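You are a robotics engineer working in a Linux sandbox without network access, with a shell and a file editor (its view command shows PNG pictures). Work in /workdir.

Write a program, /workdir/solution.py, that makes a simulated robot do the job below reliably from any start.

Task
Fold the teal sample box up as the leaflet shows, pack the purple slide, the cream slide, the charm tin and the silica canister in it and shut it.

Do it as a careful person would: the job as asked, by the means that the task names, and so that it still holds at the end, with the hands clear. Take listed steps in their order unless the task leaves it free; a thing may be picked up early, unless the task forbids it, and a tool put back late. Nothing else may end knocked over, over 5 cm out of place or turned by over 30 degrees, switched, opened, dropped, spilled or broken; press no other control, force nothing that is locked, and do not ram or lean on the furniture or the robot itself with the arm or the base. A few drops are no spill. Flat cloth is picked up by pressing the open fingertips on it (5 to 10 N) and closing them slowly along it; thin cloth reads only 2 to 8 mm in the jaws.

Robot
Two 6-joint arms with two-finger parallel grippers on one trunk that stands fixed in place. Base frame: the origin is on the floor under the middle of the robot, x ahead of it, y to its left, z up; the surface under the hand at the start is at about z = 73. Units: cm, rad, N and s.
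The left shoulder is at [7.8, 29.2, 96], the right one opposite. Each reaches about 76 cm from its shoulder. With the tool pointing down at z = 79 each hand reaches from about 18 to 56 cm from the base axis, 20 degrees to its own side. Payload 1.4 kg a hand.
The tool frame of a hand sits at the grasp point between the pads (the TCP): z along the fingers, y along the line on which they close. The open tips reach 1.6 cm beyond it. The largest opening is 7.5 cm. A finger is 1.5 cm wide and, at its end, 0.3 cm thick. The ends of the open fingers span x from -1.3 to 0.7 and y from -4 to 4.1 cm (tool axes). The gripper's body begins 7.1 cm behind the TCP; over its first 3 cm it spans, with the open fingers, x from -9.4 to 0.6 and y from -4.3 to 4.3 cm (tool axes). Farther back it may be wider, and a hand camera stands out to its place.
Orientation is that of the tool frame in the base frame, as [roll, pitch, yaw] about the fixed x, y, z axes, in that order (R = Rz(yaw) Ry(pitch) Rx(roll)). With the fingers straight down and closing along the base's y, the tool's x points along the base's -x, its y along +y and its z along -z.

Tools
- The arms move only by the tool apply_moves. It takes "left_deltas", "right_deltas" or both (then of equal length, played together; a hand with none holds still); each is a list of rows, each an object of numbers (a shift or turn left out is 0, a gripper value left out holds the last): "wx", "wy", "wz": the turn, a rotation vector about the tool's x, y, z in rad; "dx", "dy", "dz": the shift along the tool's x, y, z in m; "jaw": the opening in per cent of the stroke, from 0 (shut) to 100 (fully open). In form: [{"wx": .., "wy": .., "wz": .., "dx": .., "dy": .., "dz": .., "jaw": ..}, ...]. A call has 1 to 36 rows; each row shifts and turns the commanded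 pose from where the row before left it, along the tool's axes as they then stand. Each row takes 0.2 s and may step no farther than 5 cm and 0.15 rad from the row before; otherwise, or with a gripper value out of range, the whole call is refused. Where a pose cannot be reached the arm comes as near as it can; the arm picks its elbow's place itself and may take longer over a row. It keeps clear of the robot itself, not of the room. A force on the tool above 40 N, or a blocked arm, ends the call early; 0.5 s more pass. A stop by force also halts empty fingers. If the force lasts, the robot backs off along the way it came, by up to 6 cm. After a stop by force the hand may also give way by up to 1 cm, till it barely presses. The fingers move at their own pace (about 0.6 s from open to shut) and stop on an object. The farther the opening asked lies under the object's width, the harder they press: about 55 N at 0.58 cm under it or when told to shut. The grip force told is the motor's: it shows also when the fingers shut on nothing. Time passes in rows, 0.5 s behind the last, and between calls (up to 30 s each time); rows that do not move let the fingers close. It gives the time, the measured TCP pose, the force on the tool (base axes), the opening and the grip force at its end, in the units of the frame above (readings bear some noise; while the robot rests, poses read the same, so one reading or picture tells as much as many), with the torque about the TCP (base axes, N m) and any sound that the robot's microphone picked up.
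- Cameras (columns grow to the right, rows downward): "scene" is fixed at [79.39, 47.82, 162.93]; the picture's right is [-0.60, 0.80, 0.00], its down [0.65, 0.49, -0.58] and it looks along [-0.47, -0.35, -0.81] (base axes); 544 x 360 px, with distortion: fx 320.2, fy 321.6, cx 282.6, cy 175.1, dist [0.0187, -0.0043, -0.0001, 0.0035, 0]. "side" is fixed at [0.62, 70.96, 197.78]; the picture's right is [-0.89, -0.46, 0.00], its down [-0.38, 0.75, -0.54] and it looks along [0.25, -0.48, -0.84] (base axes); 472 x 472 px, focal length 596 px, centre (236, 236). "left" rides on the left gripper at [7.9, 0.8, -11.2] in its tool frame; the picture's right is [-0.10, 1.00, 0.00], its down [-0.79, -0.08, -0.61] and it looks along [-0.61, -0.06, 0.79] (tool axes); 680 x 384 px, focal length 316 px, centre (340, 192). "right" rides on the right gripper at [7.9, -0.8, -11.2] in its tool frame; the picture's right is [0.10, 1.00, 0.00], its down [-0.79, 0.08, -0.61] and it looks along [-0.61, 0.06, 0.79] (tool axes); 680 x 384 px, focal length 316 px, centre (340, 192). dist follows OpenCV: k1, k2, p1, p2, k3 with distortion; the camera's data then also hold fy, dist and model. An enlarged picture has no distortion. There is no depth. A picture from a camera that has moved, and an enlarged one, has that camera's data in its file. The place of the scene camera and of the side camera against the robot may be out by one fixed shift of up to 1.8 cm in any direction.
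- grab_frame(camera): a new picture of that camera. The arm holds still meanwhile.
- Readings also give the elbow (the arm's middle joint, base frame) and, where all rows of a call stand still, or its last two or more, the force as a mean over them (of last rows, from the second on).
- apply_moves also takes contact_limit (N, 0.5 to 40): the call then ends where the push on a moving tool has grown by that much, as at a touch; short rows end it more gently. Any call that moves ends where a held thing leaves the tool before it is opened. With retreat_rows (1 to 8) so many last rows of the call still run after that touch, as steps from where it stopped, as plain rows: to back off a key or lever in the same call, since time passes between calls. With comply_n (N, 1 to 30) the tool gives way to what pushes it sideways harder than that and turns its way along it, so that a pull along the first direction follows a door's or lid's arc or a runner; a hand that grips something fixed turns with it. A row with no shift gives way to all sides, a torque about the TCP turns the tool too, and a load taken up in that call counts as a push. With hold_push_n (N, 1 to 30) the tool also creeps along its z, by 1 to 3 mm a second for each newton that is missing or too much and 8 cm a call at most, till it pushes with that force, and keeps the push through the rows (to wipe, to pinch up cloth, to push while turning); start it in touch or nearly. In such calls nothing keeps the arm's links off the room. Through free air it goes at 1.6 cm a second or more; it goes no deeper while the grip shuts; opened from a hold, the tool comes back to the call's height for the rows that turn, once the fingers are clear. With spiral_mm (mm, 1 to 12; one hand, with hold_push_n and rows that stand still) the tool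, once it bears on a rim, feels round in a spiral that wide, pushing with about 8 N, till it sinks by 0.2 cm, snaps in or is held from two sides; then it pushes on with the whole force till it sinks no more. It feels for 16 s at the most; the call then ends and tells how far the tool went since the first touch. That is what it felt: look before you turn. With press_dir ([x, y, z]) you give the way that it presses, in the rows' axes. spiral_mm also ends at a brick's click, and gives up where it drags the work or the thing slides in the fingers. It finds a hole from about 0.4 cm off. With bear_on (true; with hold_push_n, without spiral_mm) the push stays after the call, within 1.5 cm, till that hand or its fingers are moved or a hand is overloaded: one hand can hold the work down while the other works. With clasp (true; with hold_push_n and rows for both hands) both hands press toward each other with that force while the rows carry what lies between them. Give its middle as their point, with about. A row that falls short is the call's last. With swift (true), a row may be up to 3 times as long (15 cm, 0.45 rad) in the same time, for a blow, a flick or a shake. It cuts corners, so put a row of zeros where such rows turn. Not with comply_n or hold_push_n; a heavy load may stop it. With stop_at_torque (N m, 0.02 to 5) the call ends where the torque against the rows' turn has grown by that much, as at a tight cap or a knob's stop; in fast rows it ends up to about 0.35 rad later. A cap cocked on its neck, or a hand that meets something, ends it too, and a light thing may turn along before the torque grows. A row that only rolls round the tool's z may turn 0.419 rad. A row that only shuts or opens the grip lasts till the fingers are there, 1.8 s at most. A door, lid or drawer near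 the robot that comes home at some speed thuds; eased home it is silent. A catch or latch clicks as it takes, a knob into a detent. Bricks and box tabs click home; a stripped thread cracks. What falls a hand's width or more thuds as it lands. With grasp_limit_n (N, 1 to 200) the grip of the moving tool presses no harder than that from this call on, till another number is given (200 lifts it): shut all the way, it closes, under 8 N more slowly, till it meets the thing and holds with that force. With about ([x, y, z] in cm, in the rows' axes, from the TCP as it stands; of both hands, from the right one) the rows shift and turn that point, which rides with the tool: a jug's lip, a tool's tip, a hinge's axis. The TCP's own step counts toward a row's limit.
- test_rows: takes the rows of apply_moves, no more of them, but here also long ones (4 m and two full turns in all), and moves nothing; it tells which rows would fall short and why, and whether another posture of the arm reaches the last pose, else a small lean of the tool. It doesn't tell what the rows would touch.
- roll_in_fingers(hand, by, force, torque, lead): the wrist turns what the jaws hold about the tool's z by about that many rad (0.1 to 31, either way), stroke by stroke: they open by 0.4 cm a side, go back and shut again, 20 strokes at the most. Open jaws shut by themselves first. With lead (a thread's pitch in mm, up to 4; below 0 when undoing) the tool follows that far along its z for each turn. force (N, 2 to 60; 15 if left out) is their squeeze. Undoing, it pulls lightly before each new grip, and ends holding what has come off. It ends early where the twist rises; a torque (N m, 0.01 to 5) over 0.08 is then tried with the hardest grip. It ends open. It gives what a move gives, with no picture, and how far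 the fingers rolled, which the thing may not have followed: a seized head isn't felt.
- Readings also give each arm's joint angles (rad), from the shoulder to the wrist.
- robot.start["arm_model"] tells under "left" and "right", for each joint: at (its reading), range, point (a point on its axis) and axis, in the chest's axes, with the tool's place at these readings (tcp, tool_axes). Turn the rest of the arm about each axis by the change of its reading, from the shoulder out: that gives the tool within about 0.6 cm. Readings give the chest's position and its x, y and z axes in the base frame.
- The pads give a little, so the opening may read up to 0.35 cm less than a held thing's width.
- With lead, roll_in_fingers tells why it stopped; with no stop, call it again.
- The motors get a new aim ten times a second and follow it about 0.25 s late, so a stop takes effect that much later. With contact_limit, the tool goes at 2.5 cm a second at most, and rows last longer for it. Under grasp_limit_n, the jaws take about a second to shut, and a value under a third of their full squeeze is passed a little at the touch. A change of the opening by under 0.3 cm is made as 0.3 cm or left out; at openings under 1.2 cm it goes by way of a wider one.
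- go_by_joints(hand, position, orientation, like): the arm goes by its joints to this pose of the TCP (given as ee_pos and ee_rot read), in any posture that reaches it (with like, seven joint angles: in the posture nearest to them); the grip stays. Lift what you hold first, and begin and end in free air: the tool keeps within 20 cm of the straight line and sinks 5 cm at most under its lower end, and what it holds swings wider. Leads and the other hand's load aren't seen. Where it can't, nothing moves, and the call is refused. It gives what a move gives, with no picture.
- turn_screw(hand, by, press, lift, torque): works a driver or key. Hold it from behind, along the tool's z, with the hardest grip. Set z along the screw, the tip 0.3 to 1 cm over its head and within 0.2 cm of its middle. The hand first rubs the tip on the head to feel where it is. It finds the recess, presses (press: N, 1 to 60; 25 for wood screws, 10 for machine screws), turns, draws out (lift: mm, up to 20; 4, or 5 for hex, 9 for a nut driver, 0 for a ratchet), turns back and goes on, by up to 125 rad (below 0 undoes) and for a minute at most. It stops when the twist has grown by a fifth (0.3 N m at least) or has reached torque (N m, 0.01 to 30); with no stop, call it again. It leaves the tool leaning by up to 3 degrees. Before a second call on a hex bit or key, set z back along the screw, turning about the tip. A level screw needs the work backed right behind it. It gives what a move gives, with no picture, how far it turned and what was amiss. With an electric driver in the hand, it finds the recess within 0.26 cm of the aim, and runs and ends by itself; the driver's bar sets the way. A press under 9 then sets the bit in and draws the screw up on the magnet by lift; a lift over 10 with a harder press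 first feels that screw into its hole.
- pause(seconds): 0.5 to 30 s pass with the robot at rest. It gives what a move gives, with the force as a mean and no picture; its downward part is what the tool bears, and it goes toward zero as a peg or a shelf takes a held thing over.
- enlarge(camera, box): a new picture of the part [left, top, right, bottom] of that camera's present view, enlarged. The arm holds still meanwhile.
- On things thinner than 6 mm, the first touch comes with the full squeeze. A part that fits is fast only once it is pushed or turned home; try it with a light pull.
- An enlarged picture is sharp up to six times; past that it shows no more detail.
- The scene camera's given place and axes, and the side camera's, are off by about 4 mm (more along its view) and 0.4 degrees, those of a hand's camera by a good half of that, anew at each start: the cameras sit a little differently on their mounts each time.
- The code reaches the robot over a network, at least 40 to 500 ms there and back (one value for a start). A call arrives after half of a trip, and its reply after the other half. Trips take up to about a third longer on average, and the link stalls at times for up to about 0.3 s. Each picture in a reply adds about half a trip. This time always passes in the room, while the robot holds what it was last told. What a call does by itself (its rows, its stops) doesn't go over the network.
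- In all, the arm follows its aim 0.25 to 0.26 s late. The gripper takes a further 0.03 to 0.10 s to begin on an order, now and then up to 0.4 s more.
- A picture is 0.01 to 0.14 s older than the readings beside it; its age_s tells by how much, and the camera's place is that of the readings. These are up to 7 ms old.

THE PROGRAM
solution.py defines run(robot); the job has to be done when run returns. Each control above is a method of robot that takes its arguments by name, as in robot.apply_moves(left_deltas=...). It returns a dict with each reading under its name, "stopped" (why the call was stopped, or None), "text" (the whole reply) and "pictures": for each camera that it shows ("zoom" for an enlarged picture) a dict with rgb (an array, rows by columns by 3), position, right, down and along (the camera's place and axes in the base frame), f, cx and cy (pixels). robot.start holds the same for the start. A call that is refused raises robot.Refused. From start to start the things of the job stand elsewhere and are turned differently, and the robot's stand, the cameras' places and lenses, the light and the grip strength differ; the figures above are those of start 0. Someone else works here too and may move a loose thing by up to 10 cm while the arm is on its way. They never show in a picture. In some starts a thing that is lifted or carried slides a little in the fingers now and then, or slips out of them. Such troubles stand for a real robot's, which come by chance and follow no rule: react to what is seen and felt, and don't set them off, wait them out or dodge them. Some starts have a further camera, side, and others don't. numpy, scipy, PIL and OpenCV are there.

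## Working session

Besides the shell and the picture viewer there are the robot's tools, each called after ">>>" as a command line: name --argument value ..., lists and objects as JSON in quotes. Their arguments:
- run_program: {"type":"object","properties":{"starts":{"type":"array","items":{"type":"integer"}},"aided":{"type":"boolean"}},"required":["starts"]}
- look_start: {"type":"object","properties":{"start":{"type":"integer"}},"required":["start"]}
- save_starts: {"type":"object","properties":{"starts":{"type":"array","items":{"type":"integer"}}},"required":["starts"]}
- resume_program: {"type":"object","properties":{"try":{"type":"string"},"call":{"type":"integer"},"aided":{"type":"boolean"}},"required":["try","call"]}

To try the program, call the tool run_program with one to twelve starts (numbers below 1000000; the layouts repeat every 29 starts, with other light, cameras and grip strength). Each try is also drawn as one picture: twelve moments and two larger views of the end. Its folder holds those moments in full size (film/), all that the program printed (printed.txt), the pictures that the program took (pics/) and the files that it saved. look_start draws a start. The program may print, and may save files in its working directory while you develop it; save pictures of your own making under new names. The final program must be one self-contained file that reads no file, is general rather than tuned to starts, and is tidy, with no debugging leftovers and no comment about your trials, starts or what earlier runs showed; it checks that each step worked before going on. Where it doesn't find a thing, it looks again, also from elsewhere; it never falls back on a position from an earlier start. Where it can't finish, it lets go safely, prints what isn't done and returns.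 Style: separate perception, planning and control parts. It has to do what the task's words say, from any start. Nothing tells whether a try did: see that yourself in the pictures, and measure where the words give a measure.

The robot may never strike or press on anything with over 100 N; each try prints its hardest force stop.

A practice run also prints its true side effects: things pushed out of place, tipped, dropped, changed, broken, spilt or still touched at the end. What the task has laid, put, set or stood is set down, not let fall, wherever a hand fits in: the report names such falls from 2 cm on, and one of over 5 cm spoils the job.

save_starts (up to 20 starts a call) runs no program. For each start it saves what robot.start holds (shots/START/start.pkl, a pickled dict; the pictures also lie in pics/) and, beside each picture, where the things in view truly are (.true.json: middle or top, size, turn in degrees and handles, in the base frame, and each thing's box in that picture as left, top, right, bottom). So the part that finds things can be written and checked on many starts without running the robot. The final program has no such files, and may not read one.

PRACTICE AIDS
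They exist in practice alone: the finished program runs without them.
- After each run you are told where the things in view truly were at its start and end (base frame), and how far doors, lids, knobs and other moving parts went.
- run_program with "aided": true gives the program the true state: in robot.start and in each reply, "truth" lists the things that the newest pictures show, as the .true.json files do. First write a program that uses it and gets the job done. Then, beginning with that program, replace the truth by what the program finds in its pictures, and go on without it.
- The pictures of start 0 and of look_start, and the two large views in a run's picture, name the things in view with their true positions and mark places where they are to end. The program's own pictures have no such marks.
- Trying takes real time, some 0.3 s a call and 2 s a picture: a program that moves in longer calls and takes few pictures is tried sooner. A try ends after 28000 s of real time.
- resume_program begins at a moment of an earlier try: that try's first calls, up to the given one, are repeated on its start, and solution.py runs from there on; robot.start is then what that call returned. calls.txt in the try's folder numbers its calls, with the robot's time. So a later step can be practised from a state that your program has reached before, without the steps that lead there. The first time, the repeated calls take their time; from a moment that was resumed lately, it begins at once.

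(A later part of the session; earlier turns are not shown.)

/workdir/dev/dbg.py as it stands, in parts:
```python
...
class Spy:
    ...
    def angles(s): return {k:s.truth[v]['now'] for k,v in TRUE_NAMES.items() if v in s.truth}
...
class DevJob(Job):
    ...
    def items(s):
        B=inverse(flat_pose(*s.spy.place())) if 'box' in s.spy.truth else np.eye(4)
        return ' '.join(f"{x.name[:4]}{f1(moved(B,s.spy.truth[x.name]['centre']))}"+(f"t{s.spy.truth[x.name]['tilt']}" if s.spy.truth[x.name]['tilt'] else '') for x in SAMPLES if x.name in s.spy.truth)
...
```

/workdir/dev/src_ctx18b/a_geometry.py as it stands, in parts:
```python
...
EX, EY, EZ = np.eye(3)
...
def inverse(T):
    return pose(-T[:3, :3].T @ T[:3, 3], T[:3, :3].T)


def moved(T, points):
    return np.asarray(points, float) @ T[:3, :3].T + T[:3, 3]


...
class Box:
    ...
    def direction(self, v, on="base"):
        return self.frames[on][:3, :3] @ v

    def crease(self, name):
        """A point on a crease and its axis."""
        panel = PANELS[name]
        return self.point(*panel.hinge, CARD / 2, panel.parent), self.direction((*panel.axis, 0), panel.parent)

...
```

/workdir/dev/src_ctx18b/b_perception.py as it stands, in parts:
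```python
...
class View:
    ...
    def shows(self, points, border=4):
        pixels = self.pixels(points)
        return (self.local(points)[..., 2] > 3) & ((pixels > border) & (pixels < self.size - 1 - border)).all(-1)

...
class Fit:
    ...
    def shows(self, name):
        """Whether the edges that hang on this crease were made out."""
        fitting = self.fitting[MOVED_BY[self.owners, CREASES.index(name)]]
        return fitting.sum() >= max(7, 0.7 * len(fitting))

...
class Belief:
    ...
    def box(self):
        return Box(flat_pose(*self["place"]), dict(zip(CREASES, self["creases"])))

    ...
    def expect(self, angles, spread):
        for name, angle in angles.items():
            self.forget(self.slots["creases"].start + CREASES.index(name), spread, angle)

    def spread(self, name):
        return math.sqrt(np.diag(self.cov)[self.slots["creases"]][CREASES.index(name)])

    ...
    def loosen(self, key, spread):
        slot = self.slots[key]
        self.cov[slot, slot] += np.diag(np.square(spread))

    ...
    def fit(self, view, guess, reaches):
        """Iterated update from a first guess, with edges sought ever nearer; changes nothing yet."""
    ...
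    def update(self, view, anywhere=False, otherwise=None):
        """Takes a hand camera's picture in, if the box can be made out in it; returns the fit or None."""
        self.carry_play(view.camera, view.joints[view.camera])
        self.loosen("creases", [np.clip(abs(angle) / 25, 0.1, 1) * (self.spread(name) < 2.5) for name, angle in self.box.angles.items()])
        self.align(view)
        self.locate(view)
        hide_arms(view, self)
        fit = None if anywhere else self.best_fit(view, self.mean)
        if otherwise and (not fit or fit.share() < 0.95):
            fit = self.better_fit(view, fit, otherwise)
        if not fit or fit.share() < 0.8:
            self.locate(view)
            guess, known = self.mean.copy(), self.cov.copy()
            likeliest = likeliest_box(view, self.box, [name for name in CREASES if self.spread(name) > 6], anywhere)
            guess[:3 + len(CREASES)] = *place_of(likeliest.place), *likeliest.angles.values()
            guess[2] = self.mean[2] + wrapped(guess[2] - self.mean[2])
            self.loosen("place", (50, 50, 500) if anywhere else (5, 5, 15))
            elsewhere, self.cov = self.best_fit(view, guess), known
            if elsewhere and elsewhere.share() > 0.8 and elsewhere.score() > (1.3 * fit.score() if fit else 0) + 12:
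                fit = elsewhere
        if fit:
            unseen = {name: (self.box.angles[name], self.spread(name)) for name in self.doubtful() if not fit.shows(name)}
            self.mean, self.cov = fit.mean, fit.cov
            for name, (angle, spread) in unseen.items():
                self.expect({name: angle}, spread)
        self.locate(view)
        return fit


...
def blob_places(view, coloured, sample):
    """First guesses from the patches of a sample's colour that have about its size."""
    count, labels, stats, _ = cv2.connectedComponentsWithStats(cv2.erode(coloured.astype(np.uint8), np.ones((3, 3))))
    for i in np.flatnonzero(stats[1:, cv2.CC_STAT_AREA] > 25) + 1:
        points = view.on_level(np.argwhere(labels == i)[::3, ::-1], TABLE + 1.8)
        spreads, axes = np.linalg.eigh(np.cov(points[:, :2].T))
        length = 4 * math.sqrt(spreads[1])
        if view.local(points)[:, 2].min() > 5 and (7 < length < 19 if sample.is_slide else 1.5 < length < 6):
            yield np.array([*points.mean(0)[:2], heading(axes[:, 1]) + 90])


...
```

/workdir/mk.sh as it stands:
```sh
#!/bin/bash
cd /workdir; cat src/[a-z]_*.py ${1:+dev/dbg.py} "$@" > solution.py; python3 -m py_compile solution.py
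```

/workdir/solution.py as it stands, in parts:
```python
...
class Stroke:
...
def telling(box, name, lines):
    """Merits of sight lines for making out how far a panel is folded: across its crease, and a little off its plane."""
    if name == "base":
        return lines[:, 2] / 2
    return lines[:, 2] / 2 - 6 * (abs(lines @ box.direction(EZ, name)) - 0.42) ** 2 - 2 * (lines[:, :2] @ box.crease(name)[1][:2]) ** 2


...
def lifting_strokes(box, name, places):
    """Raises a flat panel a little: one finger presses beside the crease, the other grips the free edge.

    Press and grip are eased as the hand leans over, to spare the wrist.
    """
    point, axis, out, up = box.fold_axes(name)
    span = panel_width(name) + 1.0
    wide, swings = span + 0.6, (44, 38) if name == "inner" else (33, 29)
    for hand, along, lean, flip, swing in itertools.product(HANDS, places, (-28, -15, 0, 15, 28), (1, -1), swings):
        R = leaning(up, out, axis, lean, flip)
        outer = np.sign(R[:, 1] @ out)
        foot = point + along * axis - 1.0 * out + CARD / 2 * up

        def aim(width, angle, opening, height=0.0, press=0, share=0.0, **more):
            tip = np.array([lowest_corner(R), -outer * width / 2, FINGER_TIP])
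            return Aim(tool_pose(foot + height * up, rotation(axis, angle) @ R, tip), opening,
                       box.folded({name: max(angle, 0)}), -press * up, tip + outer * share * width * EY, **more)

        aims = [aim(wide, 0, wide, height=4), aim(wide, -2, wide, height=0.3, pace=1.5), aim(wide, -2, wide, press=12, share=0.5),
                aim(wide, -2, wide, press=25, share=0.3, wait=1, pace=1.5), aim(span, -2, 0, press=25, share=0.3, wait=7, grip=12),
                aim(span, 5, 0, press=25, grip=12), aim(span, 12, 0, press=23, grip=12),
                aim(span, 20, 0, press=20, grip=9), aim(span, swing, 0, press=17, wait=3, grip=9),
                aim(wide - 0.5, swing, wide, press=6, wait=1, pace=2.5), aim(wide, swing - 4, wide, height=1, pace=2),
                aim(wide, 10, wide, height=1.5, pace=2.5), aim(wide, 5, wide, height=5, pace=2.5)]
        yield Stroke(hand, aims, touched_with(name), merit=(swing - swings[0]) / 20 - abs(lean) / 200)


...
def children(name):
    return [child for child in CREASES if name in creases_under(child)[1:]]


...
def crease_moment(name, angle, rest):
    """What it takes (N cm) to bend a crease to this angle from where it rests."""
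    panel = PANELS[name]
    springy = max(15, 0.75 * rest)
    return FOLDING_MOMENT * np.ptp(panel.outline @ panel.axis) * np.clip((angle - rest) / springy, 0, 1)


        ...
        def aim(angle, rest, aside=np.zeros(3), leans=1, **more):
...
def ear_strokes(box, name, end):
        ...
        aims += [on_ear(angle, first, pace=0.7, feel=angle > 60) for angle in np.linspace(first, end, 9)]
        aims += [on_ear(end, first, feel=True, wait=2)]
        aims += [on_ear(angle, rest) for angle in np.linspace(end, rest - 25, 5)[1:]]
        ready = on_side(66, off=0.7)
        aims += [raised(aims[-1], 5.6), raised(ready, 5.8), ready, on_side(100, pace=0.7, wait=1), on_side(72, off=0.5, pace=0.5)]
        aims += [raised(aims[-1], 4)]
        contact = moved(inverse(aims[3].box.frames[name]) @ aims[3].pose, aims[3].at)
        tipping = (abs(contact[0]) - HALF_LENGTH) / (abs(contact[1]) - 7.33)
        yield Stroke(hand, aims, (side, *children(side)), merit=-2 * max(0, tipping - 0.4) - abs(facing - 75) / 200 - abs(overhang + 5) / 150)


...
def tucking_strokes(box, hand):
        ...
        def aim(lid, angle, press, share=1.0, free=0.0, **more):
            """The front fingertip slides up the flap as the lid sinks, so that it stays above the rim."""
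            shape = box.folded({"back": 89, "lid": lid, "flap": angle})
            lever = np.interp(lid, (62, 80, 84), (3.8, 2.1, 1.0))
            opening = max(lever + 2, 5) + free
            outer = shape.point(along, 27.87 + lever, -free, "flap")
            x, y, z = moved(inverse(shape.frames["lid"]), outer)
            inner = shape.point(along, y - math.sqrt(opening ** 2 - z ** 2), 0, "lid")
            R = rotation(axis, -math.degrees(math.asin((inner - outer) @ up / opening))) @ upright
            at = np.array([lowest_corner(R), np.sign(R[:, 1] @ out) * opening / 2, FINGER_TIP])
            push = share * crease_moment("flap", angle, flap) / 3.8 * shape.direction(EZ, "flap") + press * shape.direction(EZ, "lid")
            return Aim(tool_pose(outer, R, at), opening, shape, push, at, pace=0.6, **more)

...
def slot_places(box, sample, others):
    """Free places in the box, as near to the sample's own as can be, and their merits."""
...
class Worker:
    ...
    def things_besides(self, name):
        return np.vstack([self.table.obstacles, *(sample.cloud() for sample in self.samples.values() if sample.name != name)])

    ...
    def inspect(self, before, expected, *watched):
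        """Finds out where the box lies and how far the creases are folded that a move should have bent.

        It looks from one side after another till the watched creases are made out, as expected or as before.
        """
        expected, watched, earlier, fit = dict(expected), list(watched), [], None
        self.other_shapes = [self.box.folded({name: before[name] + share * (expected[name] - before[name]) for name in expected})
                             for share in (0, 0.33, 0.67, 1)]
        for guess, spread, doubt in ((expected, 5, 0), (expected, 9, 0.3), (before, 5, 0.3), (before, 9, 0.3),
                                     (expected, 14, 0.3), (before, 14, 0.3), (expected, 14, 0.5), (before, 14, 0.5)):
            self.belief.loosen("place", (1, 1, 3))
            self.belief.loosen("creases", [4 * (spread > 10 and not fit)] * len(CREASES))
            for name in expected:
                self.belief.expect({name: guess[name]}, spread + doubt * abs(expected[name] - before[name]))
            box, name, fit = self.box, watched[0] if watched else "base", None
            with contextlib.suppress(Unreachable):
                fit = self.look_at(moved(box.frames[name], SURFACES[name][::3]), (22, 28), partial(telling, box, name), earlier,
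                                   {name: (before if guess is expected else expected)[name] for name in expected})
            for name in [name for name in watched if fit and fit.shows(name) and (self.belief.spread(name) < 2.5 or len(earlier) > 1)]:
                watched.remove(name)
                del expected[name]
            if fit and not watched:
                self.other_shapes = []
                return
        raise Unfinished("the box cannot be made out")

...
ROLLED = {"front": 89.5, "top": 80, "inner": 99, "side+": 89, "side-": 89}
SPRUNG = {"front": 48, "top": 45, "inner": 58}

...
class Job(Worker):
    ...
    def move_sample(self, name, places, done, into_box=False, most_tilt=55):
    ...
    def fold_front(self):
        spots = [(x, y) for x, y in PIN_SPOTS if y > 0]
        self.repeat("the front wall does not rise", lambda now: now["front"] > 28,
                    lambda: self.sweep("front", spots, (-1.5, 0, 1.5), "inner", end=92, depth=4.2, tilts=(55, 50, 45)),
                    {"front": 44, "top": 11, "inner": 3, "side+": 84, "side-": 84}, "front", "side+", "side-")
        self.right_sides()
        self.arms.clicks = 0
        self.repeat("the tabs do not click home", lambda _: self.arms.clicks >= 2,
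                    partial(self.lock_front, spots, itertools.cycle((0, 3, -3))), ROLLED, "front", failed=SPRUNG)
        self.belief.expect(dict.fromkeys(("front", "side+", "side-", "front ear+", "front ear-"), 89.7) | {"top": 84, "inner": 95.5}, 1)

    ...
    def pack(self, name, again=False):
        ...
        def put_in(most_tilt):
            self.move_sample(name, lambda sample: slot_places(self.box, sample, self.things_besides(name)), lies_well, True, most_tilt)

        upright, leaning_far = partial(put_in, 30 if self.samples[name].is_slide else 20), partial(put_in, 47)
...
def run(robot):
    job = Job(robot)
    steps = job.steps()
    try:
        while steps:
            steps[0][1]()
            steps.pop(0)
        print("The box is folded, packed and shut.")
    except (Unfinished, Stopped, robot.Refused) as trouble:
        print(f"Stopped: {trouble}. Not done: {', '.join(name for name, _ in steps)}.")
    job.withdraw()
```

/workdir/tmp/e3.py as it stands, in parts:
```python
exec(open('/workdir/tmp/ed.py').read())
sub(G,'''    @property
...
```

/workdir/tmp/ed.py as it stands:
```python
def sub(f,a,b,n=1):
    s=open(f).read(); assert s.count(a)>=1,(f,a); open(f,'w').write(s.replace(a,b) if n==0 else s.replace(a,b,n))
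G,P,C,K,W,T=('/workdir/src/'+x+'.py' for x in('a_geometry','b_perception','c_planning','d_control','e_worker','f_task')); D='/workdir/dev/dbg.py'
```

```bash
cd /workdir; python3 - <<'E'
import ast,re
exec(open('tmp/ed.py').read())
L=open(C).read().split('\n')
for n in (391,421,442,513,606,631,652): L[n-1]=L[n-1].replace('point,','_,',1)
open(C,'w').write('\n'.join(L))
sub(C,'x, y, z = moved(inverse(shape.frames["lid"]), outer)','_, y, z = moved(inverse(shape.frames["lid"]), outer)')
sub(P,'count, labels, stats, _ =','_, labels, stats, _ =')
sub(P,'''        self.loosen("creases", [np.clip(abs(angle) / 25, 0.1, 1) * (self.spread(name) < 2.5) for name, angle in self.box.angles.items()])''',
'''        self.loosen("creases", [np.clip(abs(angle) / 25, 0.1, 1) * (self.spread(name) < 2.5)
                                for name, angle in self.box.angles.items()])''')
sub(C,'''    return lines[:, 2] / 2 - 6 * (abs(lines @ box.direction(EZ, name)) - 0.42) ** 2 - 2 * (lines[:, :2] @ box.crease(name)[1][:2]) ** 2''',
'''    off_plane, along_crease = abs(lines @ box.direction(EZ, name)), lines[:, :2] @ box.crease(name)[1][:2]
    return lines[:, 2] / 2 - 6 * (off_plane - 0.42) ** 2 - 2 * along_crease ** 2''')
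sub(C,'''pace=1.5), aim(span, -2, 0, press=25, share=0.3, wait=7, grip=12),''','''pace=1.5),
                aim(span, -2, 0, press=25, share=0.3, wait=7, grip=12),''')
sub(C,'''(side, *children(side)), merit=-2 * max(0, tipping''','''(side, *children(side)),
                     merit=-2 * max(0, tipping''')
sub(C,'''            push = share * crease_moment("flap", angle, flap) / 3.8 * shape.direction(EZ, "flap") + press * shape.direction(EZ, "lid")''',
'''            bending = share * crease_moment("flap", angle, flap) / 3.8
            push = bending * shape.direction(EZ, "flap") + press * shape.direction(EZ, "lid")''')
sub(W,'''            for name in [name for name in watched if fit and fit.shows(name) and (self.belief.spread(name) < 2.5 or len(earlier) > 1)]:
                watched.remove(name)
                del expected[name]
''','''            for name in list(watched):
                if fit and fit.shows(name) and (self.belief.spread(name) < 2.5 or len(earlier) > 1):
                    watched.remove(name)
                    del expected[name]
''')
sub(T,'''        self.belief.expect(dict.fromkeys(("front", "side+", "side-", "front ear+", "front ear-"), 89.7) | {"top": 84, "inner": 95.5}, 1)''',
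'''        self.belief.expect(LOCKED, 1)''')
sub(T,'''SPRUNG = {''','''LOCKED = dict.fromkeys(("front", "side+", "side-", "front ear+", "front ear-"), 89.7) | {"top": 84, "inner": 95.5}
SPRUNG = {''')
sub(T,'''            self.move_sample(name, lambda sample: slot_places(self.box, sample, self.things_besides(name)), lies_well, True, most_tilt)''',
'''            self.move_sample(name, lambda sample: slot_places(self.box, sample, self.things_besides(name)),
                             lies_well, True, most_tilt)''')
E
./mk.sh; python3 - <<'E'
import ast,builtins,symtable
s=open('/workdir/solution.py').read(); g={}; exec(s,g)
def walk(t):
    for x in t.get_symbols():
        if x.is_global() and x.is_referenced() and x.get_name() not in g and not hasattr(builtins,x.get_name()): print('UNDEFINED',t.get_name(),x.get_name())
    for c in t.get_children(): walk(c)
walk(symtable.symtable(s,'s','exec')); print('names ok')
E
grep -hoE '"""[^"]+' src/a_geometry.py src/b_perception.py | cut -c4-120 | tr '\n' '|' | cut -c1-5200; cp -r src dev/src_ctx18c; cp solution.py dev/final_v1.py
```

```text
UNDEFINED top name
UNDEFINED top panel
UNDEFINED top y
UNDEFINED top half
UNDEFINED top rise
UNDEFINED top angle
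UNDEFINED top p
UNDEFINED top i
UNDEFINED top crease
UNDEFINED top elevation
UNDEFINED top bearing
UNDEFINED top back
UNDEFINED top x
UNDEFINED top side
UNDEFINED top hand
UNDEFINED top s
names ok
Folds the teal sample box, packs the four samples into it and shuts it.|A step could not be brought to its end.|Rotation matrix of a rotation vector.|The motion that turns things about a line.|Distance and angle (rad) between two poses.|The x, y and yaw of a level pose.|Orientation with the fingers along z and the camera's side as near to x as can be.|Pose of the tool whose own point `at` lies on `point`.|A panel of the flat blank; it folds up about `axis` through `hinge`, which lie on its parent.|The creases that move a panel, its own first.|Points along a polygon, and the direction of the edge at each.|The box at one moment: where it lies and how far each crease is folded.|The same shape at another place (x, y, yaw).|A point on a crease and its axis.|A point on a crease, its axis, the way the unfolded panel points, and the parent's inner normal.|A piece of a slide's sole, from its (y, left edge, right edge) at some stations.|Where it is held.|Whether the fingers read so much when they hold it across its middle.|Its least distance from points, seen from above.|Rotation matrices about the x, y or z axis (0, 1, 2) for an array of angles (rad).|An arm in closed form: a swivel, three pitch joints in one plane, a wrist yaw and a roll.|The tool's pose, a point on each joint's axis, and the axes.|Joints for a pose, and the margin (rad) to the nearest limit: below zero it is out of reach.|Motion of a point that rides on the tool (3 rows) and turn of the tool (3 rows), per joint.|Joint torques (N m) of a force at a point given in the tool's frame.|How far the gripper's weight bends the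 links.|A hand camera's picture, its pose (axes: right, down, along) and the arms' readings.|The share of the points that are in the picture and behind no arm.|Where the rays through these pixels meet a level plane.|Fills a polygon in space, as far as it lies before the camera.|Marks the hull of these points as hiding what lies behind.|How far (pixels) a dark finger's end lies from where these corners of it should be; None if it is not made out.|The flat blank drawn in millimetres, each panel with its number from 1 on.|The index of the panel at points of the flat blank; -1 beside it.|Points at which the box's teal ends in a picture, with their panels and their outward normals (pixels).|Whether a panel lies between the eye and each point.|The box's silhouette, rounded at the creases, and inside of it the card's cut edges, which are brown.|How far out (pixels) the step from teal to something else lies at each point, and if there is one.|Counts the edge points that the picture bears out, less those that it does not.|The teal that joins the box's silhouette from outside, and what is not teal within it, as shares of its area.|The best score and state that hill climbing finds; a state is an x and a y, followed by angles.|The box that covers the most teal, with the loose creases at any angle: near its last place, or anywhere.|A state that suits a picture, the panels of the edge points sought in it, and which of them were there.|Whether the edges that hang on this crease were made out.|Whether most edges were found, and the areas agree too; an open box may show samples.|Holds each joint's fixed offset and its changing play, the cameras' mounts, and the box.|How much of the play that was seen last still holds at these joints.|Sets entries anew, with no tie to what was known.|Sets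 the view's camera pose; returns how it shifts and turns with each entry of the state.|Learns how the camera sits on its mount from where the ends of the open fingers show.|How each edge point moves along its normal with each entry of the state.|Iterated update from a first guess, with edges sought ever nearer; changes nothing yet.|A guess with one crease at the angle that suits the picture best.|Fits the whole, then each crease that is in doubt; None if the picture does not bear the result out.|Tries other angles for some creases; they take the place of the expected ones if they suit the picture better.|Takes a hand camera's picture in, if the box can be made out in it; returns the fit or None.|Each pixel's redness, blueness and brightness, as logarithms.|The table's colour as one camera shows it, taken from all round the blank.|Which pixels of a view show the bare table, and which the samples' colours.|The sample's silhouette in a view; of the tin only the top, since its side mirrors the table.|First guesses from the patches of a sample's colour that have about its size.|The places at which a view may show the sample, each with its credibility from 0 to 1.|Whether a view shows the bare table where the sample was.|The sample where the views agree on it most, or None.|The table's near edge and right end, and what stands on it besides the things of the job.|The frame whose first quadrant takes in the most worth.|Points on the obstacles: what stands at the back is taken to be tall and to lean away, the rest to be low.|How far points lie in from the table's edges.|
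```

```bash
cd /workdir; python3 - <<'E'
exec(open('tmp/ed.py').read())
sub(T,'''    except (Unfinished, Stopped, robot.Refused) as trouble:
''','''    except Exception as trouble:  # whatever ends the job early, the hands still let go
''')
E
./mk.sh; tail -14 solution.py; cp solution.py dev/final_v1.py; md5sum solution.py
```

```text
                ("checking the packing", self.check_packing), ("shutting the box", self.shut)]


def run(robot):
    job = Job(robot)
    steps = job.steps()
    try:
        while steps:
            steps[0][1]()
            steps.pop(0)
        print("The box is folded, packed and shut.")
    except Exception as trouble:  # whatever ends the job early, the hands still let go
        print(f"Stopped: {trouble}. Not done: {', '.join(name for name, _ in steps)}.")
    job.withdraw()
9787230199ea2cbcd6c88183976b49b1  solution.py
```

>>> run_program --starts '[1180,1181,1185,1186,1187,1163]'

```text
start 1180: the program ran to its end; ended at 2067 s after 659 calls; force stops 0; side effects: none; picture: runs/140_start1180/film.png
truly, at the start (base frame, cm): teal sample box middle [50.0, 6.3, 73.1], turned 153.0 degrees; purple slide middle [42.3, 38.3, 75.2], turned -64.0 degrees; teal sample box inside top [49.9, 6.2, 73.3], turned 153.0 degrees; cream slide middle [62.6, 42.0, 75.2], turned 7.0 degrees; charm tin middle [34.3, -34.0, 74.1], turned 11.0 degrees; silica canister middle [46.5, -41.3, 74.5], turned 7.0 degrees; teal sample box right side middle [37.9, 12.5, 73.1], turned to 0.0 degrees (shut 90.0, open 0.0); teal sample box right front ear middle [42.5, 21.6, 73.1], turned to -0.0 degrees (shut 90.0, open 0.0); teal sample box right lid wing middle [29.3, -6.8, 73.1], turned to 0.0 degrees (shut 90.0, open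 0.0); teal sample box right back ear middle [33.2, 3.4, 73.1], turned to 0.0 degrees (shut 90.0, open 0.0); teal sample box lid middle [40.6, -12.1, 73.1], turned to 0.0 degrees (shut 90.0, open 0.0); teal sample box front wall middle [54.8, 15.8, 73.1], turned to -0.0 degrees (shut 90.0, open 0.0); teal sample box lid flap middle [36.2, -20.7, 73.1], turned to -0.0 degrees (shut 90.0, open 0.0); teal sample box wall top middle [56.3, 18.7, 73.1], turned to -0.0 degrees (shut 90.0, open 0.0); teal sample box inner wall middle [57.8, 21.6, 73.1], turned to -0.0 degrees (shut 90.0, open 0.0); teal sample box back wall middle [45.2, -3.1, 73.1], turned to -0.0 degrees (shut 90.0, open 0.0)
truly, at the end (base frame, cm): teal sample box middle [41.3, 8.6, 73.1], turned -178.0 degrees; purple slide middle [43.3, 10.9, 75.5], turned -90.0 degrees; teal sample box inside top [41.3, 8.5, 73.3], turned -178.0 degrees; cream slide middle [43.2, 4.4, 75.5], turned -90.0 degrees; charm tin middle [34.0, 10.5, 74.4], turned 41.0 degrees; silica canister middle [34.0, 5.7, 74.8], turned -52.0 degrees; teal sample box right front ear middle [33.4, 15.7, 76.1], turned to 89.6 degrees (shut 90.0, open 0.0); teal sample box wall top middle [41.1, 16.0, 79.1], turned to 88.0 degrees (shut 90.0, open 0.0); teal sample box front wall middle [41.1, 16.3, 76.1], turned to 89.5 degrees (shut 90.0, open 0.0); teal sample box inner wall middle [41.1, 15.6, 76.2], turned to 91.3 degrees (shut 90.0, open 0.0); teal sample box lid flap middle [41.1, 15.2, 75.9], turned to 85.2 degrees (shut 90.0, open 0.0); teal sample box right side middle [30.7, 8.3, 76.1], turned to 89.8 degrees (shut 90.0, open 0.0); teal sample box right lid wing middle [31.3, 7.9, 76.5], turned to 94.4 degrees (shut 90.0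, open 0.0); teal sample box left front ear middle [48.7, 16.2, 76.0], turned to 89.6 degrees (shut 90.0, open 0.0); teal sample box lid middle [41.3, 7.9, 78.7], turned to 94.6 degrees (shut 90.0, open 0.0); gift tray middle [50.0, 65.0, 74.1], turned -90.0 degrees
truly, parts that move: teal sample box right side turns from 90 (shut) to 0 (open) degrees: 0 at the start, 0 to 137.9 on the way, 89.8 at the end; teal sample box right front ear turns from 90 (shut) to 0 (open) degrees: -0 at the start, -12.9 to 172 on the way, 89.6 at the end; teal sample box right lid wing turns from 90 (shut) to 0 (open) degrees: 0 at the start, 0 to 172 on the way, 94.4 at the end; teal sample box right back ear turns from 90 (shut) to 0 (open) degrees: 0 at the start, -13 to 172 on the way, 89.5 at the end; teal sample box lid turns from 90 (shut) to 0 (open) degrees: 0 at the start, -1 to 94.6 on the way, 94.6 at the end; teal sample box front wall turns from 90 (shut) to 0 (open) degrees: -0 at the start, -0.6 to 90.7 on the way, 89.5 at the end; teal sample box lid flap turns from 90 (shut) to 0 (open) degrees: -0 at the start, -0 to 109.3 on the way, 85.2 at the end; teal sample box wall top turns from 90 (shut) to 0 (open) degrees: -0 at the start, -0.1 to 88.4 on the way, 88 at the end
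The box is folded, packed and shut.

start 1181: the program ran to its end; ended at 1809 s after 633 calls; force stops 1, the hardest at 40 N; side effects: none; picture: runs/140_start1181/film.png
truly, at the start (base frame, cm): teal sample box middle [45.3, -2.4, 73.1], turned -175.0 degrees; purple slide middle [34.8, 26.5, 75.2], turned 13.0 degrees; teal sample box inside top [45.3, -2.6, 73.3], turned -175.0 degrees; cream slide middle [51.4, 39.7, 75.2], turned 122.0 degrees; charm tin middle [42.1, -43.6, 74.1], turned 103.0 degrees; silica canister middle [39.2, -38.6, 74.5], turned -12.0 degrees; teal sample box right front ear middle [30.8, 6.6, 73.1], turned to -0.0 degrees (shut 90.0, open 0.0); teal sample box right lid wing middle [34.8, -24.5, 73.1], turned to 0.0 degrees (shut 90.0, open 0.0); teal sample box right back ear middle [32.7, -13.8, 73.1], turned to 0.0 degrees (shut 90.0, open 0.0); teal sample box wall top middle [44.1, 11.4, 73.1], turned to -0.0 degrees (shut 90.0, open 0.0); teal sample box inner wall middle [43.8, 14.7, 73.1], turned to -0.0 degrees (shut 90.0, open 0.0); teal sample box front wall middle [44.4, 8.2, 73.1], turned to -0.0 degrees (shut 90.0, open 0.0); teal sample box right side middle [31.7, -3.6, 73.1], turned to 0.0 degrees (shut 90.0, open 0.0); teal sample box lid middle [47.1, -23.1, 73.2], turned to -0.0 degrees (shut 90.0, open 0.0); teal sample box back wall middle [46.2, -13.0, 73.2], turned to -0.0 degrees (shut 90.0, open 0.0); teal sample box lid flap middle [48.0, -32.7, 73.2], turned to -0.0 degrees (shut 90.0, open 0.0)
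truly, at the end (base frame, cm): teal sample box middle [44.9, 8.3, 73.1], turned -179.0 degrees; purple slide middle [47.1, 10.5, 75.5], turned -91.0 degrees; teal sample box inside top [44.9, 8.1, 73.3], turned -179.0 degrees; cream slide middle [47.9, 4.4, 75.5], turned 92.0 degrees; teal sample box right front ear middle [37.1, 15.6, 76.1], turned to 89.6 degrees (shut 90.0, open 0.0); teal sample box wall top middle [44.8, 15.6, 79.1], turned to 83.5 degrees (shut 90.0, open 0.0); teal sample box front wall middle [44.8, 16.0, 76.1], turned to 89.6 degrees (shut 90.0, open 0.0); teal sample box inner wall middle [44.8, 15.3, 76.2], turned to 95.8 degrees (shut 90.0, open 0.0); teal sample box lid flap middle [44.8, 14.8, 75.9], turned to 85.2 degrees (shut 90.0, open 0.0); teal sample box right side middle [34.2, 8.2, 76.1], turned to 90.0 degrees (shut 90.0, open 0.0); teal sample box right lid wing middle [34.8, 7.7, 76.5], turned to 93.0 degrees (shut 90.0, open 0.0); teal sample box left front ear middle [52.5, 15.7, 76.1], turned to 89.6 degrees (shut 90.0, open 0.0); teal sample box lid middle [44.9, 7.6, 78.7], turned to 94.6 degrees (shut 90.0, open 0.0); gift tray middle [45.0, 65.0, 74.1], turned -90.0 degrees; teal sample box right back ear middle [37.3, 0.9, 76.1], turned to 89.5 degrees (shut 90.0, open 0.0); folded teal t-shirt middle [51.3, 64.9, 74.4], turned -91.0 degrees
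truly, parts that move: teal sample box right front ear turns from 90 (shut) to 0 (open) degrees: -0 at the start, -32.5 to 172 on the way, 89.6 at the end; teal sample box right lid wing turns from 90 (shut) to 0 (open) degrees: 0 at the start, 0 to 172 on the way, 93 at the end; teal sample box right back ear turns from 90 (shut) to 0 (open) degrees: 0 at the start, -32.9 to 172 on the way, 89.5 at the end; teal sample box wall top turns from 90 (shut) to 0 (open) degrees: -0 at the start, -0 to 93.8 on the way, 83.5 at the end; teal sample box inner wall turns from 90 (shut) to 0 (open) degrees: -0 at the start, -0 to 102.2 on the way, 95.8 at the end; teal sample box front wall turns from 90 (shut) to 0 (open) degrees: -0 at the start, -0.1 to 90.9 on the way, 89.6 at the end; teal sample box right side turns from 90 (shut) to 0 (open) degrees: 0 at the start, 0 to 146.9 on the way, 90 at the end; teal sample box lid turns from 90 (shut) to 0 (open) degrees: -0 at the start, -0.8 to 94.6 on the way, 94.6 at the end
The box is folded, packed and shut.

start 1185: the program ran to its end; ended at 1758 s after 598 calls; force stops 0; side effects: none; picture: runs/140_start1185/film.png
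truly, at the start (base frame, cm): teal sample box middle [34.9, 12.7, 73.1], turned -159.0 degrees; purple slide middle [30.2, 43.9, 75.2], turned -106.0 degrees; teal sample box inside top [35.0, 12.5, 73.3], turned -159.0 degrees; cream slide middle [47.6, 42.6, 75.2], turned -171.0 degrees; charm tin middle [33.2, -33.6, 74.1], turned 122.0 degrees; silica canister middle [43.6, -30.3, 74.5], turned 10.0 degrees; teal sample box inner wall middle [28.9, 28.7, 73.1], turned to -0.0 degrees (shut 90.0, open 0.0); teal sample box wall top middle [30.0, 25.7, 73.1], turned to -0.0 degrees (shut 90.0, open 0.0); teal sample box front wall middle [31.2, 22.6, 73.1], turned to -0.0 degrees (shut 90.0, open 0.0); teal sample box left front ear middle [44.0, 27.1, 73.1], turned to -0.0 degrees (shut 90.0, open 0.0); teal sample box left side middle [47.7, 17.5, 73.1], turned to 0.0 degrees (shut 90.0, open 0.0); teal sample box right back ear middle [25.8, -1.7, 73.1], turned to 0.0 degrees (shut 90.0, open 0.0); teal sample box right lid wing middle [30.7, -11.4, 73.1], turned to 0.0 degrees (shut 90.0, open 0.0); teal sample box right front ear middle [18.6, 17.5, 73.1], turned to -0.0 degrees (shut 90.0, open 0.0); teal sample box right side middle [22.2, 7.9, 73.1], turned to 0.0 degrees (shut 90.0, open 0.0); teal sample box back wall middle [38.6, 2.7, 73.1], turned to -0.0 degrees (shut 90.0, open 0.0)
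truly, at the end (base frame, cm): teal sample box middle [42.8, 7.4, 73.1], turned -179.0 degrees; purple slide middle [45.0, 9.5, 75.5], turned -88.0 degrees; teal sample box inside top [42.8, 7.3, 73.3], turned -179.0 degrees; cream slide middle [44.4, 3.0, 75.5], turned -88.0 degrees; charm tin middle [35.0, 9.5, 74.4], turned -162.0 degrees; silica canister middle [35.5, 4.2, 74.8], turned 27.0 degrees; teal sample box right front ear middle [34.9, 14.6, 76.1], turned to 89.6 degrees (shut 90.0, open 0.0); teal sample box wall top middle [42.6, 14.8, 79.1], turned to 82.9 degrees (shut 90.0, open 0.0); teal sample box front wall middle [42.6, 15.1, 76.1], turned to 89.6 degrees (shut 90.0, open 0.0); teal sample box inner wall middle [42.6, 14.4, 76.2], turned to 96.4 degrees (shut 90.0, open 0.0); teal sample box lid flap middle [42.6, 14.0, 75.9], turned to 85.2 degrees (shut 90.0, open 0.0); teal sample box right side middle [32.1, 7.2, 76.1], turned to 89.9 degrees (shut 90.0, open 0.0); teal sample box right lid wing middle [32.7, 6.7, 76.5], turned to 93.3 degrees (shut 90.0, open 0.0); teal sample box left front ear middle [50.2, 15.0, 76.0], turned to 89.6 degrees (shut 90.0, open 0.0); teal sample box lid middle [42.8, 6.7, 78.7], turned to 94.6 degrees (shut 90.0, open 0.0); teal sample box right back ear middle [35.2, -0.1, 76.1], turned to 89.5 degrees (shut 90.0, open 0.0)
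truly, parts that move: teal sample box inner wall turns from 90 (shut) to 0 (open) degrees: -0 at the start, -0 to 109.5 on the way, 96.4 at the end; teal sample box wall top turns from 90 (shut) to 0 (open) degrees: -0 at the start, -0.1 to 90.1 on the way, 82.9 at the end; teal sample box front wall turns from 90 (shut) to 0 (open) degrees: -0 at the start, -0.2 to 90.6 on the way, 89.6 at the end; teal sample box left front ear turns from 90 (shut) to 0 (open) degrees: -0 at the start, -45.2 to 172 on the way, 89.6 at the end; teal sample box left side turns from 90 (shut) to 0 (open) degrees: 0 at the start, 0 to 153 on the way, 91.2 at the end; teal sample box right back ear turns from 90 (shut) to 0 (open) degrees: 0 at the start, -32.7 to 172 on the way, 89.5 at the end; teal sample box right lid wing turns from 90 (shut) to 0 (open) degrees: 0 at the start, 0 to 171.8 on the way, 93.3 at the end; teal sample box right front ear turns from 90 (shut) to 0 (open) degrees: -0 at the start, -32.3 to 172 on the way, 89.6 at the end
The box is folded, packed and shut.

start 1186: the program ran to its end; ended at 1932 s after 624 calls; force stops 0; side effects: none; picture: runs/140_start1186/film.png
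truly, at the start (base frame, cm): teal sample box middle [43.5, -5.6, 73.1], turned 160.0 degrees; purple slide middle [34.4, 38.9, 75.2], turned -11.0 degrees; teal sample box inside top [43.5, -5.7, 73.3], turned 160.0 degrees; cream slide middle [59.8, 36.4, 75.2], turned -11.0 degrees; charm tin middle [52.5, -47.1, 74.1], turned -110.0 degrees; silica canister middle [57.6, -25.2, 74.5], turned -54.0 degrees; teal sample box right front ear middle [34.4, 8.8, 73.1], turned to -0.0 degrees (shut 90.0, open 0.0); teal sample box lid flap middle [33.0, -34.0, 73.1], turned to -0.0 degrees (shut 90.0, open 0.0); teal sample box right side middle [30.8, -0.8, 73.1], turned to 0.0 degrees (shut 90.0, open 0.0); teal sample box wall top middle [48.4, 7.5, 73.1], turned to -0.0 degrees (shut 90.0, open 0.0); teal sample box front wall middle [47.2, 4.4, 73.1], turned to -0.0 degrees (shut 90.0, open 0.0); teal sample box inner wall middle [49.5, 10.5, 73.1], turned to -0.0 degrees (shut 90.0, open 0.0); teal sample box right back ear middle [27.2, -10.5, 73.1], turned to 0.0 degrees (shut 90.0, open 0.0); teal sample box left lid wing middle [47.9, -29.6, 73.1], turned to 0.0 degrees (shut 90.0, open 0.0); teal sample box lid middle [36.3, -25.0, 73.1], turned to -0.0 degrees (shut 90.0, open 0.0); teal sample box right lid wing middle [24.6, -21.0, 73.1], turned to 0.0 degrees (shut 90.0, open 0.0)
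truly, at the end (base frame, cm): teal sample box middle [43.2, 8.3, 73.1], turned -179.0 degrees; purple slide middle [45.2, 10.4, 75.5], turned -91.0 degrees; teal sample box inside top [43.2, 8.1, 73.3], turned -179.0 degrees; cream slide middle [45.2, 3.8, 75.5], turned -89.0 degrees; charm tin middle [35.8, 10.2, 74.4], turned 175.0 degrees; silica canister middle [36.1, 5.3, 74.8], turned 23.0 degrees; teal sample box right front ear middle [35.4, 15.5, 76.1], turned to 89.6 degrees (shut 90.0, open 0.0); teal sample box wall top middle [43.1, 15.6, 79.1], turned to 84.8 degrees (shut 90.0, open 0.0); teal sample box front wall middle [43.1, 16.0, 76.1], turned to 89.6 degrees (shut 90.0, open 0.0); teal sample box inner wall middle [43.1, 15.2, 76.2], turned to 94.5 degrees (shut 90.0, open 0.0); teal sample box lid flap middle [43.1, 14.8, 75.9], turned to 85.2 degrees (shut 90.0, open 0.0); teal sample box right side middle [32.6, 8.1, 76.1], turned to 90.9 degrees (shut 90.0, open 0.0); teal sample box right lid wing middle [33.1, 7.7, 76.5], turned to 93.9 degrees (shut 90.0, open 0.0); teal sample box left front ear middle [50.7, 15.7, 76.0], turned to 89.6 degrees (shut 90.0, open 0.0); teal sample box lid middle [43.2, 7.6, 78.7], turned to 94.6 degrees (shut 90.0, open 0.0); gift tray middle [45.0, 65.0, 74.1], turned -90.0 degrees
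truly, parts that move: teal sample box right front ear turns from 90 (shut) to 0 (open) degrees: -0 at the start, -38.8 to 172 on the way, 89.6 at the end; teal sample box lid flap turns from 90 (shut) to 0 (open) degrees: -0 at the start, -0 to 104.6 on the way, 85.2 at the end; teal sample box right side turns from 90 (shut) to 0 (open) degrees: 0 at the start, 0 to 137.5 on the way, 90.9 at the end; teal sample box wall top turns from 90 (shut) to 0 (open) degrees: -0 at the start, -0.1 to 94.3 on the way, 84.8 at the end; teal sample box front wall turns from 90 (shut) to 0 (open) degrees: -0 at the start, -1 to 90.6 on the way, 89.6 at the end; teal sample box inner wall turns from 90 (shut) to 0 (open) degrees: -0 at the start, -0 to 106.4 on the way, 94.5 at the end; teal sample box right back ear turns from 90 (shut) to 0 (open) degrees: 0 at the start, -38.8 to 172 on the way, 89.5 at the end; teal sample box left lid wing turns from 90 (shut) to 0 (open) degrees: 0 at the start, 0 to 172 on the way, 95.2 at the end
The box is folded, packed and shut.

start 1187: the program ran to its end; ended at 1691 s after 574 calls; force stops 0; side effects: none; picture: runs/140_start1187/film.png
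truly, at the start (base frame, cm): teal sample box middle [45.6, -2.6, 73.1], turned 176.0 degrees; purple slide middle [38.6, 28.1, 75.2], turned 3.0 degrees; teal sample box inside top [45.6, -2.8, 73.3], turned 176.0 degrees; cream slide middle [67.1, 30.6, 75.2], turned -107.0 degrees; charm tin middle [48.2, -53.2, 74.1], turned -51.0 degrees; silica canister middle [49.1, -45.8, 74.5], turned 2.0 degrees; teal sample box right lid wing middle [31.6, -22.7, 73.1], turned to 0.0 degrees (shut 90.0, open 0.0); teal sample box right front ear middle [32.8, 8.6, 73.1], turned to -0.0 degrees (shut 90.0, open 0.0); teal sample box right back ear middle [31.3, -11.8, 73.1], turned to 0.0 degrees (shut 90.0, open 0.0); teal sample box lid middle [44.0, -23.3, 73.1], turned to -0.0 degrees (shut 90.0, open 0.0); teal sample box right side middle [32.0, -1.6, 73.1], turned to 0.0 degrees (shut 90.0, open 0.0); teal sample box lid flap middle [43.3, -32.9, 73.1], turned to -0.0 degrees (shut 90.0, open 0.0); teal sample box front wall middle [46.4, 8.0, 73.1], turned to -0.0 degrees (shut 90.0, open 0.0); teal sample box wall top middle [46.7, 11.2, 73.1], turned to -0.0 degrees (shut 90.0, open 0.0); teal sample box inner wall middle [46.9, 14.5, 73.1], turned to -0.0 degrees (shut 90.0, open 0.0); teal sample box back wall middle [44.8, -13.2, 73.1], turned to -0.0 degrees (shut 90.0, open 0.0)
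truly, at the end (base frame, cm): teal sample box middle [42.9, 8.1, 73.1], turned 179.0 degrees; purple slide middle [45.3, 10.8, 75.5], turned 84.0 degrees; teal sample box inside top [42.9, 8.0, 73.3], turned 179.0 degrees; cream slide middle [45.1, 4.4, 75.5], turned -93.0 degrees; charm tin middle [35.5, 10.2, 74.4], turned 22.0 degrees; silica canister middle [35.5, 5.1, 74.8], turned -29.0 degrees; teal sample box right front ear middle [35.2, 15.5, 76.1], turned to 89.6 degrees (shut 90.0, open 0.0); teal sample box wall top middle [42.9, 15.5, 79.1], turned to 83.6 degrees (shut 90.0, open 0.0); teal sample box front wall middle [42.9, 15.8, 76.1], turned to 89.6 degrees (shut 90.0, open 0.0); teal sample box inner wall middle [42.9, 15.1, 76.2], turned to 96.0 degrees (shut 90.0, open 0.0); teal sample box lid flap middle [42.9, 14.7, 76.0], turned to 85.3 degrees (shut 90.0, open 0.0); teal sample box right side middle [32.2, 8.2, 76.1], turned to 89.6 degrees (shut 90.0, open 0.0); teal sample box right lid wing middle [32.8, 7.8, 76.5], turned to 93.9 degrees (shut 90.0, open 0.0); teal sample box left front ear middle [50.7, 15.4, 76.1], turned to 89.6 degrees (shut 90.0, open 0.0); teal sample box lid middle [42.9, 7.4, 78.8], turned to 94.2 degrees (shut 90.0, open 0.0); gift tray middle [50.0, 60.0, 74.1], turned -90.0 degrees
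truly, parts that move: teal sample box right lid wing turns from 90 (shut) to 0 (open) degrees: 0 at the start, 0 to 172 on the way, 93.9 at the end; teal sample box right front ear turns from 90 (shut) to 0 (open) degrees: -0 at the start, -34.2 to 172 on the way, 89.6 at the end; teal sample box right back ear turns from 90 (shut) to 0 (open) degrees: 0 at the start, -34.7 to 172 on the way, 89.5 at the end; teal sample box lid turns from 90 (shut) to 0 (open) degrees: -0 at the start, -0.9 to 94.2 on the way, 94.2 at the end; teal sample box right side turns from 90 (shut) to 0 (open) degrees: 0 at the start, 0 to 147.8 on the way, 89.6 at the end; teal sample box lid flap turns from 90 (shut) to 0 (open) degrees: -0 at the start, -0 to 107.1 on the way, 85.3 at the end; teal sample box front wall turns from 90 (shut) to 0 (open) degrees: -0 at the start, -0.2 to 90.9 on the way, 89.6 at the end; teal sample box wall top turns from 90 (shut) to 0 (open) degrees: -0 at the start, -0.1 to 83.6 on the way, 83.6 at the end
The box is folded, packed and shut.

start 1163: the program ran to its end; ended at 1990 s after 625 calls; force stops 0; side effects: none; picture: runs/140_start1163/film.png
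truly, at the start (base frame, cm): teal sample box middle [34.2, -10.7, 73.1], turned 26.0 degrees; purple slide middle [32.2, 28.2, 75.2], turned 69.0 degrees; teal sample box inside top [34.1, -10.6, 73.3], turned 26.0 degrees; cream slide middle [51.5, 25.4, 75.2], turned -46.0 degrees; charm tin middle [25.0, -33.8, 74.1], turned 148.0 degrees; silica canister middle [42.8, -41.1, 74.5], turned 19.0 degrees; teal sample box back wall middle [29.6, -1.2, 73.1], turned to -0.0 degrees (shut 90.0, open 0.0); teal sample box lid middle [25.2, 7.9, 73.1], turned to -0.0 degrees (shut 90.0, open 0.0); teal sample box left front ear middle [26.4, -25.9, 73.1], turned to -0.0 degrees (shut 90.0, open 0.0); teal sample box front wall middle [38.8, -20.3, 73.1], turned to -0.0 degrees (shut 90.0, open 0.0); teal sample box wall top middle [40.2, -23.3, 73.1], turned to -0.0 degrees (shut 90.0, open 0.0); teal sample box inner wall middle [41.6, -26.2, 73.1], turned to -0.0 degrees (shut 90.0, open 0.0); teal sample box left lid wing middle [13.8, 2.9, 73.1], turned to 0.0 degrees (shut 90.0, open 0.0); teal sample box left back ear middle [17.5, -7.4, 73.1], turned to 0.0 degrees (shut 90.0, open 0.0); teal sample box left side middle [21.9, -16.6, 73.1], turned to 0.0 degrees (shut 90.0, open 0.0); teal sample box right lid wing middle [36.3, 13.6, 73.1], turned to 0.0 degrees (shut 90.0, open 0.0)
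truly, at the end (base frame, cm): teal sample box middle [43.2, -7.4, 73.1], turned 1.0 degrees; purple slide middle [45.8, -9.6, 75.5], turned 94.0 degrees; teal sample box inside top [43.2, -7.2, 73.3], turned 1.0 degrees; cream slide middle [44.9, -3.3, 75.5], turned -92.0 degrees; charm tin middle [35.7, -9.5, 74.4], turned -136.0 degrees; silica canister middle [35.6, -4.5, 74.8], turned -10.0 degrees; teal sample box left front ear middle [35.6, -14.8, 76.1], turned to 89.6 degrees (shut 90.0, open 0.0); teal sample box wall top middle [43.3, -14.8, 79.1], turned to 83.1 degrees (shut 90.0, open 0.0); teal sample box front wall middle [43.3, -15.1, 76.1], turned to 89.6 degrees (shut 90.0, open 0.0); teal sample box inner wall middle [43.3, -14.4, 76.2], turned to 96.2 degrees (shut 90.0, open 0.0); teal sample box lid flap middle [43.3, -13.9, 75.9], turned to 85.2 degrees (shut 90.0, open 0.0); gift tray middle [40.0, 60.0, 74.1], turned -90.0 degrees; teal sample box left side middle [32.6, -7.5, 76.1], turned to 89.9 degrees (shut 90.0, open 0.0); teal sample box left lid wing middle [33.1, -7.1, 76.5], turned to 93.0 degrees (shut 90.0, open 0.0); teal sample box right front ear middle [51.0, -14.6, 76.1], turned to 89.6 degrees (shut 90.0, open 0.0); teal sample box lid middle [43.2, -6.7, 78.7], turned to 94.6 degrees (shut 90.0, open 0.0)
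truly, parts that move: teal sample box back wall turns from 90 (shut) to 0 (open) degrees: -0 at the start, -1.5 to 90.5 on the way, 88 at the end; teal sample box lid turns from 90 (shut) to 0 (open) degrees: -0 at the start, -0.6 to 94.6 on the way, 94.6 at the end; teal sample box left front ear turns from 90 (shut) to 0 (open) degrees: -0 at the start, -14.6 to 172 on the way, 89.6 at the end; teal sample box front wall turns from 90 (shut) to 0 (open) degrees: -0 at the start, -0.2 to 90.7 on the way, 89.6 at the end; teal sample box wall top turns from 90 (shut) to 0 (open) degrees: -0 at the start, -0.1 to 91.3 on the way, 83.1 at the end; teal sample box inner wall turns from 90 (shut) to 0 (open) degrees: -0 at the start, -0 to 109.5 on the way, 96.2 at the end; teal sample box left lid wing turns from 90 (shut) to 0 (open) degrees: 0 at the start, 0 to 169.7 on the way, 93 at the end; teal sample box left back ear turns from 90 (shut) to 0 (open) degrees: 0 at the start, -14.8 to 172 on the way, 89.5 at the end
The box is folded, packed and shut.
```

```bash
cd /workdir && md5sum solution.py dev/final_v1.py && ls runs | tail -12 && ls runs/140_start1181 runs/140_start1181/film && cat runs/140_start1181/printed.txt && ls runs/140_start1181/pics | tail -30
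```

```text
9787230199ea2cbcd6c88183976b49b1  solution.py
9787230199ea2cbcd6c88183976b49b1  dev/final_v1.py
139_start586
139_start589
139_start593
139_start595
139_start596
139_start597
140_start1163
140_start1180
140_start1181
140_start1185
140_start1186
140_start1187
runs/140_start1181:
calls.txt
film
film.png
pics
printed.txt
solution.py

runs/140_start1181/film:
00_0s.png
01_46s.png
02_97s.png
03_145s.png
04_241s.png
05_434s.png
06_608s.png
07_955s.png
08_1122s.png
09_1316s.png
10_1624s.png
11_1809s.png
The box is folded, packed and shut.
620_right.json
620_right.png
624_right.json
624_right.png
629_left.json
629_left.png
633_right.json
633_right.png
637_left.json
637_left.png
640_left.json
640_left.png
643_left.json
643_left.png
646_left.json
646_left.png
651_left.json
651_left.png
655_right.json
655_right.png
664_left.json
664_left.png
673_left.json
673_left.png
677_left.json
677_left.png
682_left.json
682_left.png
687_right.json
687_right.png
```

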